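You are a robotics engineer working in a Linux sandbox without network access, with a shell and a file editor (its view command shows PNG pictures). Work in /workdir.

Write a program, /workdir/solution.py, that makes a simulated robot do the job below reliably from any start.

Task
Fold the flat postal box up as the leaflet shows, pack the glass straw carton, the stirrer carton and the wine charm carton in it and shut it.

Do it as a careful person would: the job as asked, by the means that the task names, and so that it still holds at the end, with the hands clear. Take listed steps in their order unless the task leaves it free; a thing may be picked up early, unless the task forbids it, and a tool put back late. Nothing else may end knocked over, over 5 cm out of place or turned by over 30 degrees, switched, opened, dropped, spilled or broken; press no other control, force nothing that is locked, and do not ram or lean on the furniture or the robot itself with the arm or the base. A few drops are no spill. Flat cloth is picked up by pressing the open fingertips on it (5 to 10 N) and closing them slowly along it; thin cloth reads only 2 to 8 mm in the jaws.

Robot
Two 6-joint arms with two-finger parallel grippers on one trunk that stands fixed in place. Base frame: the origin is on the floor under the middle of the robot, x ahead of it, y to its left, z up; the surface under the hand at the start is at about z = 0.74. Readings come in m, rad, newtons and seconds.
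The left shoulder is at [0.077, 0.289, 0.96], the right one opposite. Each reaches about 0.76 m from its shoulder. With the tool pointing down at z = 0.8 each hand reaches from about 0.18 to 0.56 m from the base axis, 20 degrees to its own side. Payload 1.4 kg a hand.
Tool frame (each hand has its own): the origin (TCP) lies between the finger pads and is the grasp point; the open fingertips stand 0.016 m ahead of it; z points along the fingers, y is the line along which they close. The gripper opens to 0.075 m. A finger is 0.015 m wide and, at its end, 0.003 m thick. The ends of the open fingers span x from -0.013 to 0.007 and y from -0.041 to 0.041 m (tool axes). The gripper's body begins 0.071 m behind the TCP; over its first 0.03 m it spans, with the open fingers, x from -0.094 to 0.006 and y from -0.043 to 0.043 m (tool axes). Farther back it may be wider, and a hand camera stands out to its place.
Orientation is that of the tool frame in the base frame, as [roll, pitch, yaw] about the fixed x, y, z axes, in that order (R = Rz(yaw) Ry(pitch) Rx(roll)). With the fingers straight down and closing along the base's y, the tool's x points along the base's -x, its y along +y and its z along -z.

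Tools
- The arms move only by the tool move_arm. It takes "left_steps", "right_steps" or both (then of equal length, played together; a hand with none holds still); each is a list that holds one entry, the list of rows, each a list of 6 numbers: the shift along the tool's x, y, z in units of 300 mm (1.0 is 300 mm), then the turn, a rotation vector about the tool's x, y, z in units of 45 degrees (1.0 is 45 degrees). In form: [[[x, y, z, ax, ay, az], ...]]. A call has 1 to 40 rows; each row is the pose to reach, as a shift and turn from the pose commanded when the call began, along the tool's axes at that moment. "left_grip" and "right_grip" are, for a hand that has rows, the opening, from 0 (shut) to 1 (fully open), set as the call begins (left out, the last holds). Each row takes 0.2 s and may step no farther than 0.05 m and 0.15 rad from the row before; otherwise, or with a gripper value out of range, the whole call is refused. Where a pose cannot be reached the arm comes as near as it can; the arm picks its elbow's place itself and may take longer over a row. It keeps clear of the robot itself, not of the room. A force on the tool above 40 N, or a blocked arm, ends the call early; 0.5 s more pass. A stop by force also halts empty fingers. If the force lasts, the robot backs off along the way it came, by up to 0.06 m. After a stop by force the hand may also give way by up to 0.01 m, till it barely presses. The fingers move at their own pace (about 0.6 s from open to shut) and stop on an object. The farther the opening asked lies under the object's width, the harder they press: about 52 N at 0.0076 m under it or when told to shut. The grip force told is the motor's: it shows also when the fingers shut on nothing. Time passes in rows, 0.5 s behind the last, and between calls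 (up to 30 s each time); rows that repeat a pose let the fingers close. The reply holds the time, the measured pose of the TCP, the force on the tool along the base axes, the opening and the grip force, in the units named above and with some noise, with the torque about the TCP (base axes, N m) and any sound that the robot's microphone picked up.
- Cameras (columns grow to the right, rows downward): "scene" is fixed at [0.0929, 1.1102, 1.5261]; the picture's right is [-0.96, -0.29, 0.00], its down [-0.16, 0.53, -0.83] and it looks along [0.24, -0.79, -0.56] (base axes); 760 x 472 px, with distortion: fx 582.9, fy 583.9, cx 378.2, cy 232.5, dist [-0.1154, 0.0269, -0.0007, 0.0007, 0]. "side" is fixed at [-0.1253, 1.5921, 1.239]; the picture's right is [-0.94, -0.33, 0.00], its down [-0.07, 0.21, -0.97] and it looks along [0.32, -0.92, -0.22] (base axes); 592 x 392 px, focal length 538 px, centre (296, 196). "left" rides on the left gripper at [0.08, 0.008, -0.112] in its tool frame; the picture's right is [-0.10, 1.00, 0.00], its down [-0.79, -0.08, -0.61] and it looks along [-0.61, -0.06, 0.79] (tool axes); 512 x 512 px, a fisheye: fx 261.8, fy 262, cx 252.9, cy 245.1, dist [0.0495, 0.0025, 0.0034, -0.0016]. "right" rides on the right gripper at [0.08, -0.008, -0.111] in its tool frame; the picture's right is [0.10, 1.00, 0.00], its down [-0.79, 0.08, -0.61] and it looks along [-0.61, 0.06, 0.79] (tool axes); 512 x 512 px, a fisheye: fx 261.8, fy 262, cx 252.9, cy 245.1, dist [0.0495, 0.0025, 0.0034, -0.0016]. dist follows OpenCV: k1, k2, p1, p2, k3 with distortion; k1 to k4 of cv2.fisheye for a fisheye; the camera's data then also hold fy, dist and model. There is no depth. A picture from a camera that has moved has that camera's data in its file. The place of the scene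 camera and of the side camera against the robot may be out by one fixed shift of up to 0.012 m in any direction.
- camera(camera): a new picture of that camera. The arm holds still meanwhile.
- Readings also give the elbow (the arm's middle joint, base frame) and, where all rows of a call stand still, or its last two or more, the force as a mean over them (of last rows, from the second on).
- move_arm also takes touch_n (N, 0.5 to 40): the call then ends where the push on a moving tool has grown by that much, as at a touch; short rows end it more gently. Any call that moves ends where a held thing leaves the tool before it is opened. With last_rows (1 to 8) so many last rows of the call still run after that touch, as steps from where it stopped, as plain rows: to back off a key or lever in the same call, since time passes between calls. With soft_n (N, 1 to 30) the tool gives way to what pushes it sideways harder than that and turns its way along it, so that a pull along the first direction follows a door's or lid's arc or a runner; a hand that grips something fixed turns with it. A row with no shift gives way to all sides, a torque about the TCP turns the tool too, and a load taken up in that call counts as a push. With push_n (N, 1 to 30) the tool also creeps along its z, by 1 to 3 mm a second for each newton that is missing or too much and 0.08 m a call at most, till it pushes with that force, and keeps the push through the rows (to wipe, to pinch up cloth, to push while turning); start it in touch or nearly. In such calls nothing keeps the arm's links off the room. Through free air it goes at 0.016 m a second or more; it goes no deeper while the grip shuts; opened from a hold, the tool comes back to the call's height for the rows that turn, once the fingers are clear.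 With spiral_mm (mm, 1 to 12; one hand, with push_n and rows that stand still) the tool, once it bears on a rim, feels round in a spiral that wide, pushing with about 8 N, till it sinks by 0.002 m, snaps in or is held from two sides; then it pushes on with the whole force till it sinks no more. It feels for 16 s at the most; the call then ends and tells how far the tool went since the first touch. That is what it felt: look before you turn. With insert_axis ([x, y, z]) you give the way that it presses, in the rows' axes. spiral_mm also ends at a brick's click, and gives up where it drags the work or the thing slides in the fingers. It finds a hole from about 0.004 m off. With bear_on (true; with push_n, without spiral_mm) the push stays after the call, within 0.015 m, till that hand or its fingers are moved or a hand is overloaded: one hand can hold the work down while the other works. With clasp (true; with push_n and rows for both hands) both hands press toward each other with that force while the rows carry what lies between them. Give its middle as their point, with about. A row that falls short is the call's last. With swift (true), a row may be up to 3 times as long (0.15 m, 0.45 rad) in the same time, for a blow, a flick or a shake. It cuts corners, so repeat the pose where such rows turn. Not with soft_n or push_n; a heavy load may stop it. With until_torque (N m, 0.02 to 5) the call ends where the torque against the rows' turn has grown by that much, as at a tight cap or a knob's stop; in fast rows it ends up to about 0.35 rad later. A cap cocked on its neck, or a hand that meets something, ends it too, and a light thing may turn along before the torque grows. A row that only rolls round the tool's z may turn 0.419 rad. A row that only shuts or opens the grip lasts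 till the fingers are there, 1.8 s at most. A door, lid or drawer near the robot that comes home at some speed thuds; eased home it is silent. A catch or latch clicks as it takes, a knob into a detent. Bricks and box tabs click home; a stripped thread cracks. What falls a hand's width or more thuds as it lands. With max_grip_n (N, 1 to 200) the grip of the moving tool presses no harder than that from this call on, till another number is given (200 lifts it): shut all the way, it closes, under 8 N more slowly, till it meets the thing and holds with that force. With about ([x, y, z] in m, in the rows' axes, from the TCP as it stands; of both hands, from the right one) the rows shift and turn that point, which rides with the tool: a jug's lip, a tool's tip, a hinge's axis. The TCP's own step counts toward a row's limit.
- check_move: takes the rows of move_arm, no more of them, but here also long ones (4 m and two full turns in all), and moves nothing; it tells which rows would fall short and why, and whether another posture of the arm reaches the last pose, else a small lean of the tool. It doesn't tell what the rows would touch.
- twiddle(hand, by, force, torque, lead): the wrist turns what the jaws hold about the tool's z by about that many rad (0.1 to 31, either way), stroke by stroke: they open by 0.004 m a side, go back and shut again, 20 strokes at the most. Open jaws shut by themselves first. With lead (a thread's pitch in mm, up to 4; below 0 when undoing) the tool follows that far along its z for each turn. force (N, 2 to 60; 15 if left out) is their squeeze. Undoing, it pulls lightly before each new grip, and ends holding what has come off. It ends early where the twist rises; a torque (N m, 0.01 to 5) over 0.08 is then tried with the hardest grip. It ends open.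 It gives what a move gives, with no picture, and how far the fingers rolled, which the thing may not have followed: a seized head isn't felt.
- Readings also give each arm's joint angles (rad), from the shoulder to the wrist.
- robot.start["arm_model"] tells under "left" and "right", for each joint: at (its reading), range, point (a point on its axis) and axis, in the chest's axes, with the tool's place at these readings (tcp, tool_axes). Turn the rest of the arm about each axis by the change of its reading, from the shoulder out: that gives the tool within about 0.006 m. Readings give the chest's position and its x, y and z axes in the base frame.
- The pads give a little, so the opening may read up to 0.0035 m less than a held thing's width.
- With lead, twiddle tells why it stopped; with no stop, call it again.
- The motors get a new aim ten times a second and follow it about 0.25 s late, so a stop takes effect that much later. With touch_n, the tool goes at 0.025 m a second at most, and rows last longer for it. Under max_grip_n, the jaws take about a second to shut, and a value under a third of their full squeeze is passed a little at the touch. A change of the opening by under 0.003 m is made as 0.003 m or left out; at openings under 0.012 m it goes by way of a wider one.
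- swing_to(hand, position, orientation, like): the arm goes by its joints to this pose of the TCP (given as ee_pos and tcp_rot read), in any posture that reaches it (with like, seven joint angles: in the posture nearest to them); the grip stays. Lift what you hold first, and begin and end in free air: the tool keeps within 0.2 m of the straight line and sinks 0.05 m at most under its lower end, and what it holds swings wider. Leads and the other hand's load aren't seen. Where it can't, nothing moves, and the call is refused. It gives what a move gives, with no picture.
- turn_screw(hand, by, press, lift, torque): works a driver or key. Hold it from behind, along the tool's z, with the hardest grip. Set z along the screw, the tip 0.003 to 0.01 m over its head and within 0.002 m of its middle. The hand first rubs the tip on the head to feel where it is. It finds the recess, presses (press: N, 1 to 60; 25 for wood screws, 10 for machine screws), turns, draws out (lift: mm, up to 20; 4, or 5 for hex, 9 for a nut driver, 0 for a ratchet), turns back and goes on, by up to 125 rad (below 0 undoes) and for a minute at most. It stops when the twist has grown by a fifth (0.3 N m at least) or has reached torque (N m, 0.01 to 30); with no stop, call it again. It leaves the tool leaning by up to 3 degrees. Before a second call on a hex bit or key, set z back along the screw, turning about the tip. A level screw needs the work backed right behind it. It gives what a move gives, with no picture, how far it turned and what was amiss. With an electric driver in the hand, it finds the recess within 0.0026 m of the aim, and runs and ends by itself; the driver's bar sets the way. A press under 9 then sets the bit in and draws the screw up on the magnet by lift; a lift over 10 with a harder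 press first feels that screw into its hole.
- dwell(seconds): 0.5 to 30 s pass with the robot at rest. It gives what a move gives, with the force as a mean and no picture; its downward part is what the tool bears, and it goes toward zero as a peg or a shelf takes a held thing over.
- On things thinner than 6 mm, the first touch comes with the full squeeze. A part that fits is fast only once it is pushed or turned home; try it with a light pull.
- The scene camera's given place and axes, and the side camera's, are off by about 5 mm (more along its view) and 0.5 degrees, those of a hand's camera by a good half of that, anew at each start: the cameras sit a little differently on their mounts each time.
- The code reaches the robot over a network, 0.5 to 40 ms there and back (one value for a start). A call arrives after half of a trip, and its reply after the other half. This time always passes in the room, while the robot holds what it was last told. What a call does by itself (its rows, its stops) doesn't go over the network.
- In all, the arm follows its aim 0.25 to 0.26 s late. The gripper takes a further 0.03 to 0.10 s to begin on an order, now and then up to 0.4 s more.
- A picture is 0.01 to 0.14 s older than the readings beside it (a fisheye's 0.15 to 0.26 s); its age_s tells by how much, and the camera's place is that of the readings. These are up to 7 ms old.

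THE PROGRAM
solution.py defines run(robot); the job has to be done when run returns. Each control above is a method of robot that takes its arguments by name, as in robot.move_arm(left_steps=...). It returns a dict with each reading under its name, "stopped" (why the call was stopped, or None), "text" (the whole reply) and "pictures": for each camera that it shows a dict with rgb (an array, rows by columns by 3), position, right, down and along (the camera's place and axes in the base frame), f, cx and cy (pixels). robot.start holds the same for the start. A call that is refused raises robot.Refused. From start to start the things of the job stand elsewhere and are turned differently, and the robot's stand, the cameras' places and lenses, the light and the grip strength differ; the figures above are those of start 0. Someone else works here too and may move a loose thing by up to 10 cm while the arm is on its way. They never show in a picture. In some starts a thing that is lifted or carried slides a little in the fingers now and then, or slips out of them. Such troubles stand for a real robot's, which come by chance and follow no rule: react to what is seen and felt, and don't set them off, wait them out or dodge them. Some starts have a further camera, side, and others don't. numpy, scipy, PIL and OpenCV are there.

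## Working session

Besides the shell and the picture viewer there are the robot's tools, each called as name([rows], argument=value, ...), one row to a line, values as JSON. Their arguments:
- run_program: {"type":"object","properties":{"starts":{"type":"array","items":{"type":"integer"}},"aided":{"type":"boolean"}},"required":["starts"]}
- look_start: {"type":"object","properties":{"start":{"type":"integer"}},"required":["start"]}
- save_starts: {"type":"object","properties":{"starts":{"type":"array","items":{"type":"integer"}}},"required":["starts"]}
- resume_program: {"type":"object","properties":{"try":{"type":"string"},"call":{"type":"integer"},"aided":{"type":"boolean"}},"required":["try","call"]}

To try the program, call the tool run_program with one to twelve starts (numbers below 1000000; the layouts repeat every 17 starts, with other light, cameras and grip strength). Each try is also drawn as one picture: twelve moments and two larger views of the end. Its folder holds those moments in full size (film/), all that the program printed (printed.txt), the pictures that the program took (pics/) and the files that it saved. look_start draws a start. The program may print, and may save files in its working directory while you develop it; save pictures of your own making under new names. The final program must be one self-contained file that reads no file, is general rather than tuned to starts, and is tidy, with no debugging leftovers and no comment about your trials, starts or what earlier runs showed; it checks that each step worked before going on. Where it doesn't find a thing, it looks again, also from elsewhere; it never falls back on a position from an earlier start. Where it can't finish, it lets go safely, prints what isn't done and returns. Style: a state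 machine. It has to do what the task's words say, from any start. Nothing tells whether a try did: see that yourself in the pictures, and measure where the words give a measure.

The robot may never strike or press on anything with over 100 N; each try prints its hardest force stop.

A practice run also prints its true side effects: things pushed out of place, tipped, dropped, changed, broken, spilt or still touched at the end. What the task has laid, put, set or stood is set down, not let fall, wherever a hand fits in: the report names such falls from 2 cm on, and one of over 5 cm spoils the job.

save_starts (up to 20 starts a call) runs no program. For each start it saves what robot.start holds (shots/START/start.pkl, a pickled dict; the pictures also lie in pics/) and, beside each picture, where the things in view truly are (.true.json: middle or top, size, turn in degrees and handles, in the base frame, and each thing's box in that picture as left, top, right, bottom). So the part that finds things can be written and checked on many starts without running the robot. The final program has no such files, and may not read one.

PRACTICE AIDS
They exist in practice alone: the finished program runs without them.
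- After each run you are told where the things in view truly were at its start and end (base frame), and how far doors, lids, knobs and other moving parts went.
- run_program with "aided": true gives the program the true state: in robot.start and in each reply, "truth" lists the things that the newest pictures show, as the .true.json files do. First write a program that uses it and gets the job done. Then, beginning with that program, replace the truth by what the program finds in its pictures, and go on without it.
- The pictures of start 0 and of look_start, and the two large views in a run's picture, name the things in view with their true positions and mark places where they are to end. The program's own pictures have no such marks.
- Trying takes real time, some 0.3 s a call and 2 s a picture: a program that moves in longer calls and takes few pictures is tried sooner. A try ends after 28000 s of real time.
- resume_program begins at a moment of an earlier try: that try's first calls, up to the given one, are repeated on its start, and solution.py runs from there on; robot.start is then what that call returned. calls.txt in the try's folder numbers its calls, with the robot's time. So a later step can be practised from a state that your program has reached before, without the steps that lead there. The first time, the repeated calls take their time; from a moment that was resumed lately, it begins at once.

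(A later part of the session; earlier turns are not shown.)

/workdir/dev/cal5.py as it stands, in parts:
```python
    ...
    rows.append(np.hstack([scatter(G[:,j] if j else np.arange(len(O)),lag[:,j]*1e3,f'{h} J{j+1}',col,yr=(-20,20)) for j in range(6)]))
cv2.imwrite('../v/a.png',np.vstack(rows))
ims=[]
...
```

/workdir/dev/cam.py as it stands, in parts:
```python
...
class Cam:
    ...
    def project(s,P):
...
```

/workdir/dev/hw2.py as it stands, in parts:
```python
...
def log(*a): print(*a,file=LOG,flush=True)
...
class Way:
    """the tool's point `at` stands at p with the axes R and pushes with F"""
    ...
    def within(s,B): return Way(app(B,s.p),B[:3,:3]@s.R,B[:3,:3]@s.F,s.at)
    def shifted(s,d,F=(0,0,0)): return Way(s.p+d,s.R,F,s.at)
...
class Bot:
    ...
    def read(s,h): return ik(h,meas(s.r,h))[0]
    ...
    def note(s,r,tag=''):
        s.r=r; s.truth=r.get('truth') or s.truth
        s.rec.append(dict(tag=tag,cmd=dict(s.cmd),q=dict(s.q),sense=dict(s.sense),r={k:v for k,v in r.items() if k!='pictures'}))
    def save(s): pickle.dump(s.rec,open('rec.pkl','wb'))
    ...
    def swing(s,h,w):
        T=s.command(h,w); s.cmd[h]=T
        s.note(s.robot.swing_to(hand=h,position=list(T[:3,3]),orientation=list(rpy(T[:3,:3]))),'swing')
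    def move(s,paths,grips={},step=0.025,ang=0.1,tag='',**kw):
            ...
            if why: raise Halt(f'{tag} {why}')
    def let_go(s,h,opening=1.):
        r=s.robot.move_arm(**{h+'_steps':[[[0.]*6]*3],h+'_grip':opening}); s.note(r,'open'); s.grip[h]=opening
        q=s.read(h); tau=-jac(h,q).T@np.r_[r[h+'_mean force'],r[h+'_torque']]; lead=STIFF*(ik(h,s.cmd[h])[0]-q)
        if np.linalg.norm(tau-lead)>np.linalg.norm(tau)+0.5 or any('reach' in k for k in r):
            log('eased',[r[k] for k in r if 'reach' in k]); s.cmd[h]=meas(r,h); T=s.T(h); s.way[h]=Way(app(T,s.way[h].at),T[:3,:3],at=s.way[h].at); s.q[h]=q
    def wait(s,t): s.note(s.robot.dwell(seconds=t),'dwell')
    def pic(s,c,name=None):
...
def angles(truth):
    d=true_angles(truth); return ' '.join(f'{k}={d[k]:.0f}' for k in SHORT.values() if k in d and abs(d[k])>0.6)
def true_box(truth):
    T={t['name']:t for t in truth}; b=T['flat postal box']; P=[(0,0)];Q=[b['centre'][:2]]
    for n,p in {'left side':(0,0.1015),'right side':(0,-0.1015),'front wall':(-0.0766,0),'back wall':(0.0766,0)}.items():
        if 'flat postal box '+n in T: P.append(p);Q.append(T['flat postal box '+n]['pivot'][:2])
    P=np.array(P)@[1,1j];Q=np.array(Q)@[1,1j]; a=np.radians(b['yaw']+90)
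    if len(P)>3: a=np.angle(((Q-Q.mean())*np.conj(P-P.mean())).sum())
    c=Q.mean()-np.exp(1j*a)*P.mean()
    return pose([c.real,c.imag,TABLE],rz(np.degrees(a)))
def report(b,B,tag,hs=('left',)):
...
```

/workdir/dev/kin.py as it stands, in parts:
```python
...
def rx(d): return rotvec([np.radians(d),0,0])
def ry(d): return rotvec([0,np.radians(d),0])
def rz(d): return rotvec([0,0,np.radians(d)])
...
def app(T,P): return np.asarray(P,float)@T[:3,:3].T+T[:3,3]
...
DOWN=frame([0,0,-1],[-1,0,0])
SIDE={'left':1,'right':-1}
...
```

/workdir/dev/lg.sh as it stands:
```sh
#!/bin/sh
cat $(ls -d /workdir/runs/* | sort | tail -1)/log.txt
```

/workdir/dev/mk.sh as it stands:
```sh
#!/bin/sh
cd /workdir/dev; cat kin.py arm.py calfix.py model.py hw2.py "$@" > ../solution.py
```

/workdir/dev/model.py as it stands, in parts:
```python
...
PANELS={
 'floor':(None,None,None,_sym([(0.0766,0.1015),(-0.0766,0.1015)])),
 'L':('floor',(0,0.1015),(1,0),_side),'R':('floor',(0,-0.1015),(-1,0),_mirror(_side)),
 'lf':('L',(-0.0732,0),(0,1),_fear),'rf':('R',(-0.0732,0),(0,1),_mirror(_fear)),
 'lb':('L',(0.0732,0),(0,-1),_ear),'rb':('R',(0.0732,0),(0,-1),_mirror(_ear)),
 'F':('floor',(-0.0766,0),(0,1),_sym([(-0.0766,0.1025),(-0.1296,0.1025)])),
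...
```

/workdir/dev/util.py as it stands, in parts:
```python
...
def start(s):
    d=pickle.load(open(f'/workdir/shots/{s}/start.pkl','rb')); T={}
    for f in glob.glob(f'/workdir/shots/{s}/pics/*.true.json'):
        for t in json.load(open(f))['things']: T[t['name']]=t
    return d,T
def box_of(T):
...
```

```bash
cd /workdir/dev; grep swing ../runs/016_start0/calls.txt | tail -3; python3 - <<'E'
s=open('hw2.py').read()
a=s.index("    def let_go"); e=s.index("    def wait(s,t)")
s=s[:a]+"""    def let_go(s,h,opening=1.):
        r=s.robot.move_arm(**{h+'_steps':[[[0.]*6]*3],h+'_grip':opening}); s.note(r,'open'); s.grip[h]=opening
"""+s[e:]
open('hw2.py','w').write(s)
E
cat > e1.py <<'E'
START='0'
def experiment(b):
    B=true_box(b.truth); W=lambda *a,**k:Way(*a,**k).within(B)
    b.swing('left',W([0,-0.1,0.1],DOWN)); b.swing('left',W([0,0.175,0.09],rx(-30)@DOWN))
    Rs=rx(-30)@DOWN
    b.move({'left':W([0,0.175,0.07],Rs)},{'left':0},max_grip_n=200)
    Rh=rz(52)@ry(-35)@DOWN; hold=W([-0.01,-0.04,0.001],Rh,at=[0.005,0,0.016])
    b.swing('right',hold.shifted(UP*0.07))
    b.move({'left':[W([0,0.17,0.002],Rs),W([0,0.149,0.002],Rs)],'right':[hold.shifted(UP*0.01),hold,hold.shifted(0,-UP*16+B[:3,1]*2)]},step=0.01); report(b,B,'under',SIDE)
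    def sw(a,r=0.041):
        d=np.array([0,np.cos(np.radians(a)),np.sin(np.radians(a))]); n=np.array([0,-d[2],d[1]])
        return W(np.array([0,0.1015,0.0015])+d*r-n*0.004,rx(-30+min(a,90)/3)@DOWN,n*min(a/10,4))
    for a in (30,50,70):
        b.move({'left':[sw(a-10),sw(a)]},step=0.005); report(b,B,f'sw{a}')
    for a,t in ((110,0),(110,10),(110,0),(130,0),(150,0),(170,0),(180,0),(180,10)):
        b.move({'left':[sw(x) for x in range(70,a+1,10)]},step=0.008); report(b,B,f'sw{a} {b.r["left_contact_force"]}')
        if t: b.wait(t); report(b,B,f'held{t} {b.r["left_contact_force"]}')
        b.move({'left':[sw(x) for x in range(a-10,29,-10)]},step=0.008); report(b,B,'back')
        b.wait(5); log(angles(b.truth))
    b.wait(30); log(angles(b.truth))
E
./mk.sh e1.py
```

```text
150 229.2 s swing_to
163 250.4 s swing_to
179 274.9 s swing_to
```

resume_program(try="016_start0", call=179, aided=true)

```text
start 0: the program ran to its end; ended at 426 s after 35 calls; force stops 0; side effects: postal box is still touched; picture: runs/017_start0/film.png
truly, at the start (base frame, m): flat postal box middle [0.393, 0.166, 0.741], turned -92.0 degrees; glass straw carton middle [0.25, -0.158, 0.753], turned 71.0 degrees; flat postal box inside top [0.395, 0.166, 0.743], turned -92.0 degrees; stirrer carton middle [0.319, -0.185, 0.753], turned 68.0 degrees; wine charm carton middle [0.387, -0.213, 0.754], turned 65.0 degrees; white order tray middle [0.319, -0.185, 0.746], turned 68.0 degrees; flat postal box front wall middle [0.29, 0.169, 0.741], turned to -0.0 degrees (shut 90.0, open 0.0); flat postal box wall top middle [0.26, 0.17, 0.741], turned to -0.0 degrees (shut 90.0, open 0.0); flat postal box right front ear middle [0.287, 0.041, 0.741],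 turned to -0.0 degrees (shut 90.0, open 0.0); flat postal box inner wall middle [0.231, 0.171, 0.741], turned to 0.0 degrees (shut 90.0, open 0.0); flat postal box right side middle [0.39, 0.038, 0.741], turned to 0.0 degrees (shut 90.0, open 0.0); flat postal box left front ear middle [0.295, 0.297, 0.741], turned to -0.0 degrees (shut 90.0, open 0.0); flat postal box back wall middle [0.497, 0.162, 0.741], turned to -0.0 degrees (shut 90.0, open 0.0); flat postal box left side middle [0.397, 0.294, 0.741], turned to 0.0 degrees (shut 90.0, open 0.0); flat postal box right back ear middle [0.492, 0.035, 0.741], turned to 0.0 degrees (shut 90.0, open 0.0); flat postal box left back ear middle [0.5, 0.29, 0.741], turned to 0.0 degrees (shut 90.0, open 0.0)
truly, at the end (base frame, m): flat postal box middle [0.387, 0.183, 0.741], turned -92.0 degrees; glass straw carton middle [0.25, -0.158, 0.753], turned 71.0 degrees; flat postal box inside top [0.388, 0.183, 0.743], turned -92.0 degrees; stirrer carton middle [0.319, -0.185, 0.753], turned 68.0 degrees; wine charm carton middle [0.387, -0.213, 0.754], turned 65.0 degrees; flat postal box left side middle [0.389, 0.286, 0.768], turned to 87.9 degrees (shut 90.0, open 0.0); flat postal box right side middle [0.383, 0.055, 0.744], turned to 5.0 degrees (shut 90.0, open 0.0); flat postal box front wall middle [0.283, 0.186, 0.742], turned to 0.0 degrees (shut 90.0, open 0.0); flat postal box left back ear middle [0.491, 0.291, 0.768], turned to -14.9 degrees (shut 90.0, open 0.0); flat postal box left front ear middle [0.288, 0.296, 0.768], turned to -14.9 degrees (shut 90.0, open 0.0); flat postal box wall top middle [0.253, 0.187, 0.742], turned to -0.0 degrees (shut 90.0, open 0.0); flat postal box right front ear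 middle [0.281, 0.058, 0.744], turned to 0.2 degrees (shut 90.0, open 0.0); flat postal box back wall middle [0.49, 0.18, 0.741], turned to 0.1 degrees (shut 90.0, open 0.0); flat postal box inner wall middle [0.224, 0.188, 0.742], turned to -0.0 degrees (shut 90.0, open 0.0); flat postal box right back ear middle [0.486, 0.053, 0.744], turned to 0.2 degrees (shut 90.0, open 0.0); flat postal box left lid wing middle [0.594, 0.295, 0.742], turned to 0.1 degrees (shut 90.0, open 0.0)
truly, parts that move: flat postal box front wall turns from 90 (shut) to 0 (open) degrees: -0 at the start, -0 to 0.3 on the way, 0 at the end; flat postal box wall top turns from 90 (shut) to 0 (open) degrees: -0 at the start, -0 to -0 on the way, -0 at the end; flat postal box right front ear turns from 90 (shut) to 0 (open) degrees: -0 at the start, -0 to 0.3 on the way, 0.2 at the end; flat postal box inner wall turns from 90 (shut) to 0 (open) degrees: 0 at the start, 0 to 0 on the way, -0 at the end; flat postal box right side turns from 90 (shut) to 0 (open) degrees: 0 at the start, 0 to 19.7 on the way, 5 at the end; flat postal box left front ear turns from 90 (shut) to 0 (open) degrees: -0 at the start, -31.7 to -0 on the way, -14.9 at the end; flat postal box back wall turns from 90 (shut) to 0 (open) degrees: -0 at the start, -0 to 0.1 on the way, 0.1 at the end; flat postal box left side turns from 90 (shut) to 0 (open) degrees: 0 at the start, 0 to 147.8 on the way, 87.9 at the end
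```

```bash
/workdir/dev/lg.sh
```

```text
under t=282 | l (-1 150 0) e(-1 1 -2) F(0 -0 1) g0 | r (-16 -34 4) e(-6 6 3) F(1 2 -17) g75 | box 0 0 1 -0 0 L=16 R=5
sw30 t=284 | l (-1 145 17) e(-1 6 -2) F(-0 -3 3) g0 | box 0 0 1 -0 0 L=35 R=5
sw50 t=285 | l (-1 134 30) e(-1 3 -0) F(0 -4 2) g0 | box 0 0 1 -0 0 L=55 R=5
sw70 t=286 | l (-0 118 38) e(-0 -1 -0) F(-0 -3 1) g0 | box 0 0 1 -0 0 L=76 R=5
sw110 [-2.3, 4.7, 4.2] t=288 | l (-1 92 39) e(-1 1 -3) F(-1 -4 1) g0 | box 0 0 1 -0 0 L=108 R=5
back t=290 | l (1 132 24) e(1 -7 5) F(1 -0 -1) g0 | box 0 0 1 -0 0 L=55 R=5
L=55 R=5
sw110 [-4.4, 3.6, 2.1] t=298 | l (0 90 39) e(0 -1 -2) F(-1 -3 1) g0 | box 0 0 1 -0 0 L=110 R=5
held10 [0.2, 3.4, 2.1] t=308 | l (0 90 39) e(0 -2 -2) F(-1 -3 2) g0 | box 0 0 1 -0 0 L=111 R=5
back t=310 | l (1 131 22) e(1 -8 4) F(0 0 1) g0 | box 1 0 1 -0 0 L=65 R=5
L=65 R=5
sw110 [-0.9, 3.0, 3.1] t=318 | l (-1 88 39) e(-1 -3 -3) F(-1 -3 2) g0 | box 1 1 1 -0 0 L=114 R=5
back t=320 | l (2 131 23) e(2 -8 5) F(0 0 1) g0 | box 1 1 1 -0 0 L=66 R=5
L=66 R=5
sw130 [1.0, 2.1, 3.4] t=328 | l (-1 77 34) e(-1 -1 -2) F(-1 -3 -0) g0 | box 1 1 1 -0 0 L=130 R=5
back t=331 | l (3 131 24) e(3 -8 6) F(0 -0 -0) g0 | box 1 1 1 -0 0 L=69 R=5
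L=69 R=5
sw150 [-1.3, 3.4, 8.4] t=339 | l (-3 73 30) e(-3 5 4) F(2 -3 -8) g0 | box 1 1 1 -0 0 L=137 R=5 lf=-4 lb=-4
back t=342 | l (2 132 24) e(2 -7 6) F(-0 0 1) g0 | box 1 1 1 -0 0 L=74 R=5 lf=-1 lb=-1
L=74 R=5 lf=-1 lb=-1
sw170 [-1.4, 3.7, 12.5] t=351 | l (-4 73 24) e(-4 11 12) F(5 -4 -17) g0 | box 1 2 1 -0 0 L=141 R=5 lf=-13 lb=-13
back t=354 | l (3 131 24) e(3 -8 5) F(-0 0 0) g0 | box 1 2 1 -0 0 L=78 R=5 lf=-1 lb=-1
L=78 R=5 lf=-1 lb=-1
sw180 [-1.6, 3.1, 15.8] t=363 | l (-4 73 22) e(-4 13 17) F(7 -4 -22) g0 | box 2 2 1 -0 0 L=144 R=5 lf=-18 lb=-18
back t=367 | l (2 132 23) e(2 -7 5) F(-0 -0 0) g0 | box 2 2 1 -0 0 L=81 R=5 lf=-6 lb=-6
L=81 R=5 lf=-6 lb=-6
sw180 [-0.6, 3.2, 15.8] t=376 | l (-3 73 22) e(-3 12 16) F(6 -3 -21) g0 | box 2 2 1 -0 0 L=145 R=5 lf=-23 lb=-23
held10 [-0.4, 2.9, 14.7] t=386 | l (-2 72 20) e(-2 11 15) F(5 -3 -19) g0 | box 2 2 1 -0 0 L=148 R=5 lf=-32 lb=-32
back t=390 | l (2 130 24) e(2 -9 5) F(0 0 1) g0 | box 2 2 1 -0 0 L=88 R=5 lf=-15 lb=-15
L=88 R=5 lf=-15 lb=-15
L=88 R=5 lf=-15 lb=-15
```

```bash
cd /workdir/dev; cat > ortho.py <<'E'
from util import *
ims=[]
xs=np.arange(0.92,0.08,-0.0028); ys=np.arange(0.68,-0.42,-0.0028)
P=np.stack(np.broadcast_arrays(xs[:,None],ys[None],0.74),-1)
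px=lambda x,y:(int((0.68-y)/0.0028),int((0.92-x)/0.0028))
for s in range(17):
    d,T=start(s); cam=Cam(d['pictures']['scene']); uv=cam.project(P).astype(np.float32)
    im=cv2.remap(np.ascontiguousarray(cam.rgb[...,::-1]),uv[...,0],uv[...,1],cv2.INTER_LINEAR)
    B=box_of(T)
    for n,p in PANELS.items():
        Q=app(B,np.c_[p[3],np.zeros(len(p[3]))]); cv2.polylines(im,[np.int32([px(*q[:2]) for q in Q])],True,(0,200,0))
    for x in (0.2,0.3,0.4,0.5,0.6,0.7,0.8):
        for y in np.arange(-0.4,0.7,0.1): cv2.circle(im,px(x,y),2 if abs(y)<0.01 or x==0.7 else 1,(255,0,0) if abs(y)>0.01 else (0,0,255),-1)
    cv2.putText(im,str(s),(3,18),0,0.7,(0,255,255),2); ims.append(im)
ims+=[ims[0]*0]*3
cv2.imwrite('../v/a.png',np.vstack([np.hstack(ims[i:i+5]) for i in range(0,20,5)]))
E
python3 ortho.py
```

```text
(no output)
```

View /workdir/v/a.png

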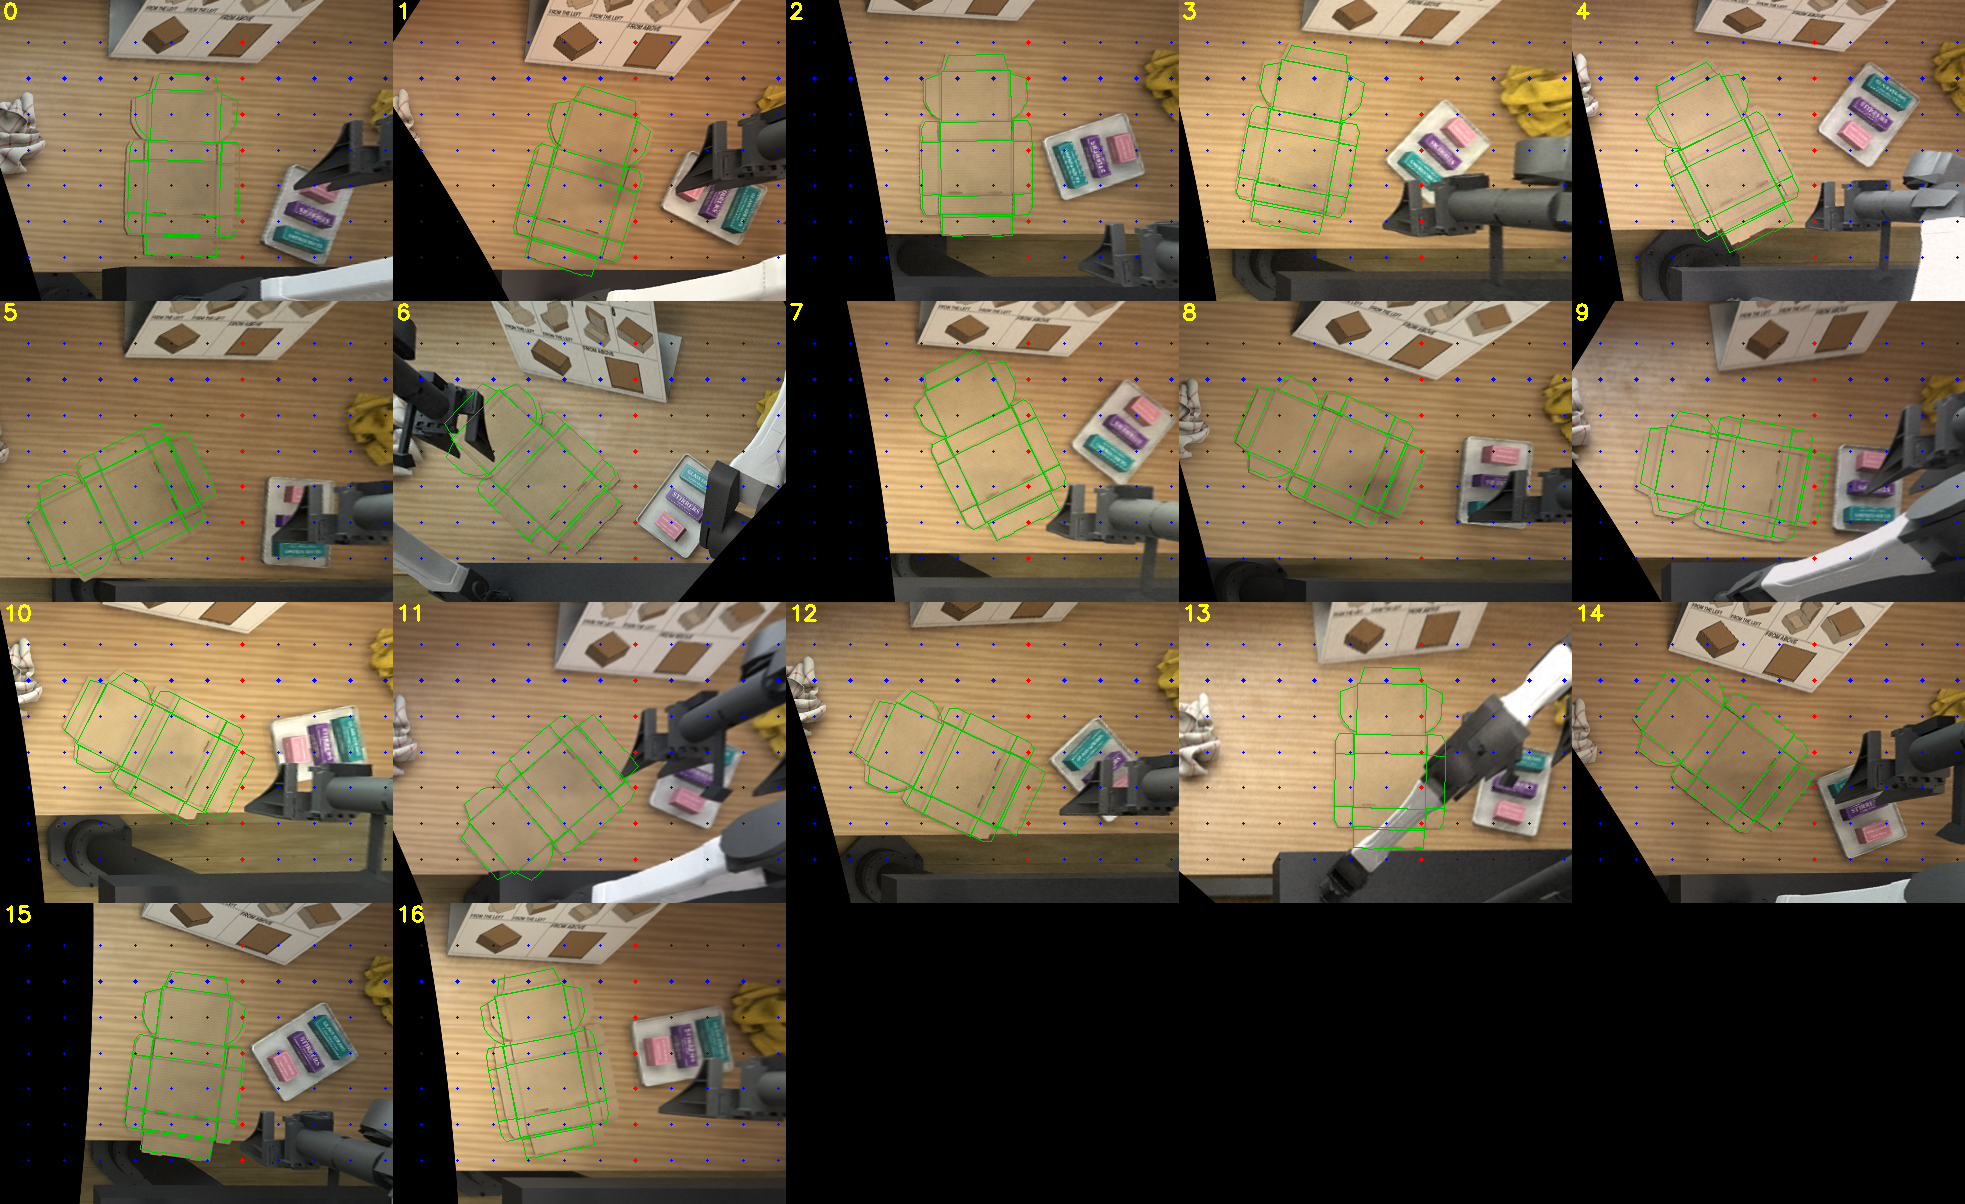

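```bash
cd /workdir/dev; ls; wc -l *.py; cat kin.py arm.py
```

```text
arm.py
cal1.pkl
cal1.py
cal2.py
cal3.py
cal4.py
cal5.py
cal6.py
calfix.py
cam.py
e1.py
fit.py
hw.py
hw2.py
kin.py
lg.sh
mk.sh
model.py
ortho.py
plot.py
show.py
util.py
   24 arm.py
   21 cal1.py
   17 cal2.py
   42 cal3.py
   47 cal4.py
   15 cal5.py
   39 cal6.py
    1 calfix.py
   34 cam.py
   20 e1.py
   81 fit.py
   74 hw.py
   95 hw2.py
   65 kin.py
   30 model.py
   16 ortho.py
   10 plot.py
   14 show.py
   29 util.py
  674 total
import numpy as np
import cv2
from scipy.spatial.transform import Rotation as Rot

def rotvec(v):
    v = np.asarray(v, float); a = np.linalg.norm(v)
    if a < 1e-12: return np.eye(3)
    k = v / a; K = np.array([[0,-k[2],k[1]],[k[2],0,-k[0]],[-k[1],k[0],0]])
    return np.eye(3) + np.sin(a)*K + (1-np.cos(a))*K@K
def logrot(R): return Rot.from_matrix(R).as_rotvec()
def rx(d): return rotvec([np.radians(d),0,0])
def ry(d): return rotvec([0,np.radians(d),0])
def rz(d): return rotvec([0,0,np.radians(d)])
def pose(p, R=None):
    T = np.eye(4); T[:3,3] = p
    if R is not None: T[:3,:3] = R
    return T
def inv(T):
    return pose(-T[:3,:3].T@T[:3,3], T[:3,:3].T)
def app(T,P): return np.asarray(P,float)@T[:3,:3].T+T[:3,3]
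def unit(v):
    v = np.asarray(v, float); return v/np.linalg.norm(v)
def frame(z, x):
    z = unit(z); x = np.asarray(x,float); x = unit(x - z*(x@z))
    return np.column_stack([x, np.cross(z,x), z])
def rpy(R): return Rot.from_matrix(R).as_euler('xyz')
def from_rpy(a): return Rot.from_euler('xyz', a).as_matrix()
DOWN=frame([0,0,-1],[-1,0,0])
SIDE={'left':1,'right':-1}
LIM=np.array([[-2.58,3.01],[-1.535,2.059],[0.035,3.054],[-1.535,1.535],[0.035,3.106],[-2.059,2.059]])
R0=np.array([[0,0,1.],[0,1,0],[-1,0,0]])
def ik(hand,T):
    """joint angles (6) as read, and margin to limits (rad); margin<0: unreachable"""
    s=SIDE[hand]; R=T[:3,:3]
    W=T[:3,3]-R@np.array([0.044,0,0.1663])-np.array([0.06,0.3*s,0.96])
    a1=np.arctan2(W[1],W[0]); c,n=np.cos(a1),np.sin(a1)
    M=np.array([[c,n,0],[-n,c,0],[0,0,1]])@R@R0.T
    phi=np.arctan2(-M[2,0],M[0,0]); a5=np.arcsin(np.clip(M[1,0],-1,1)); a6=np.arctan2(-M[1,2],M[1,1])
    if phi<-np.pi/2: phi+=2*np.pi
    r=np.hypot(W[0],W[1])-0.02-0.074*np.cos(phi); z=W[2]+0.074*np.sin(phi)
    L1,L2,g=0.264,np.hypot(0.245,0.06),np.arctan2(0.06,0.245)
    d=np.hypot(r,z); ce=(d*d-L1*L1-L2*L2)/(2*L1*L2)
    e=np.arccos(np.clip(ce,-1,1))
    q2=np.arctan2(r,z)-np.arctan2(L2*np.sin(e),L1+L2*np.cos(e)); q3=e+g
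    q4=phi-q2-q3+np.pi/2
    q=np.array([-s*a1,q2,q3,q4,np.pi/2+s*a5,-s*a6])
    m=min((q-LIM[:,0]).min(),(LIM[:,1]-q).min(),(L1+L2-d)*10)
    return q,m
def links(hand,q):
    """shoulder, elbow, wrist pitch, wrist centre, tool pose"""
    s=SIDE[hand]; A=rotvec([0,0,-s*q[0]]); p0=np.array([0.06,0.3*s,0.96])+A@[0.02,0,0]
    p1=p0+A@rotvec([0,q[1],0])@[0,0,0.264]
    B=A@rotvec([0,q[1]+q[2]-np.pi/2,0]); p2=p1+B@[0.245,0,0.06]
    C=B@rotvec([0,q[3],0]); p3=p2+C@[0.074,0,0]
    R=C@rotvec([0,0,s*(q[4]-np.pi/2)])@rotvec([-s*q[5],0,0])@R0
    return p0,p1,p2,p3,pose(p3+R@[0.044,0,0.1663],R),C
CAM_R=np.array([[0,1,0],[-0.7915,0,-0.6112],[-0.6112,0,0.7915]])
def look_pose(cam_pos, target, down):
    al=unit(np.array(target,float)-cam_pos); rt=unit(np.cross(down,al)); dn=np.cross(al,rt)
    R=np.column_stack([rt,dn,al])@CAM_R; u,_,vt=np.linalg.svd(R); R=u@vt
    return pose(np.array(cam_pos)-R@np.array([0.08,0,-0.112]),R)
def jac(hand,q):
    s=SIDE[hand]; p0,p1,p2,p3,T,C=links(hand,q); y=C[:,1]
    ax=np.array([[0,0,-s],y,y,y,s*C[:,2],-s*T[:3,2]]); pt=np.array([[0.06,0.3*s,0.96],p0,p1,p2,p3,p3])
    return np.vstack([np.cross(ax,T[:3,3]-pt).T,ax.T])
# ---- how the real arm differs from its readings
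STIFF=np.array([80,80,80,40,11,10.])                 # N m per rad of command ahead of the joint
DRAG=np.array([4.5,12.5,9.,8.,8.5,6.])*1e-3          # rad by which a joint trails its command
FLEX=np.array([1.5,0.7,0.7,4.3,2.8,3.])*1e-3         # rad per N m that the readings do not show
PLAY=np.array([3.3,0.6,0.,0.2,1.1,0.4])*1e-3         # rad of backlash
ARM_MEAN=np.r_[np.zeros(6),0,0,-0.002,-0.002,-0.015,0,np.zeros(6)]
ARM_SIGMA=np.r_[0.008,0.014,0.01,0.033,0.026,0.03,0.009,0.003,0.003,0.004,0.005,0.002,0.003,0.002,0.003,[0.005]*3]
def small(d): return pose(d[:3],rotvec(d[3:]))
def weight_torque(h,q):
    p0,p1,p2,p3,T,C=links(h,q); y=C[:,1]; s=SIDE[h]
    m=np.array([1.3,0.9,0.45,0.35,0.65]); c=np.array([(p0+p1)/2,(p1+p2)/2,(p2+p3)/2,p3+T[:3,2]*0.02,app(T,[-0.038,0,-0.09])])
    out=[0.]
    for j,(a,p) in enumerate(zip((y,y,y,s*C[:,2],-s*T[:3,2]),(p0,p1,p2,p3,p3))):
        d=m[j:]@(c[j:]-p)*9.81; out.append(a[1]*d[0]-a[0]*d[1])
    return np.array(out)
def bent(h,q,sense,tau=0.):
    return q+FLEX*(weight_torque(h,q)-tau)-PLAY*sense
def real_pose(h,x,q):
    o=np.array([0.06,0.3*SIDE[h],0.96]); R=rotvec(x[9:12])
    return pose(o+x[6:9]-R@o,R)@links(h,q+x[:6])[4]
def joints_for(h,x,T):
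    o=np.array([0.06,0.3*SIDE[h],0.96]); R=rotvec(x[9:12])
    q,_=ik(h,inv(pose(o+x[6:9]-R@o,R))@T)
    return q-x[:6]
```

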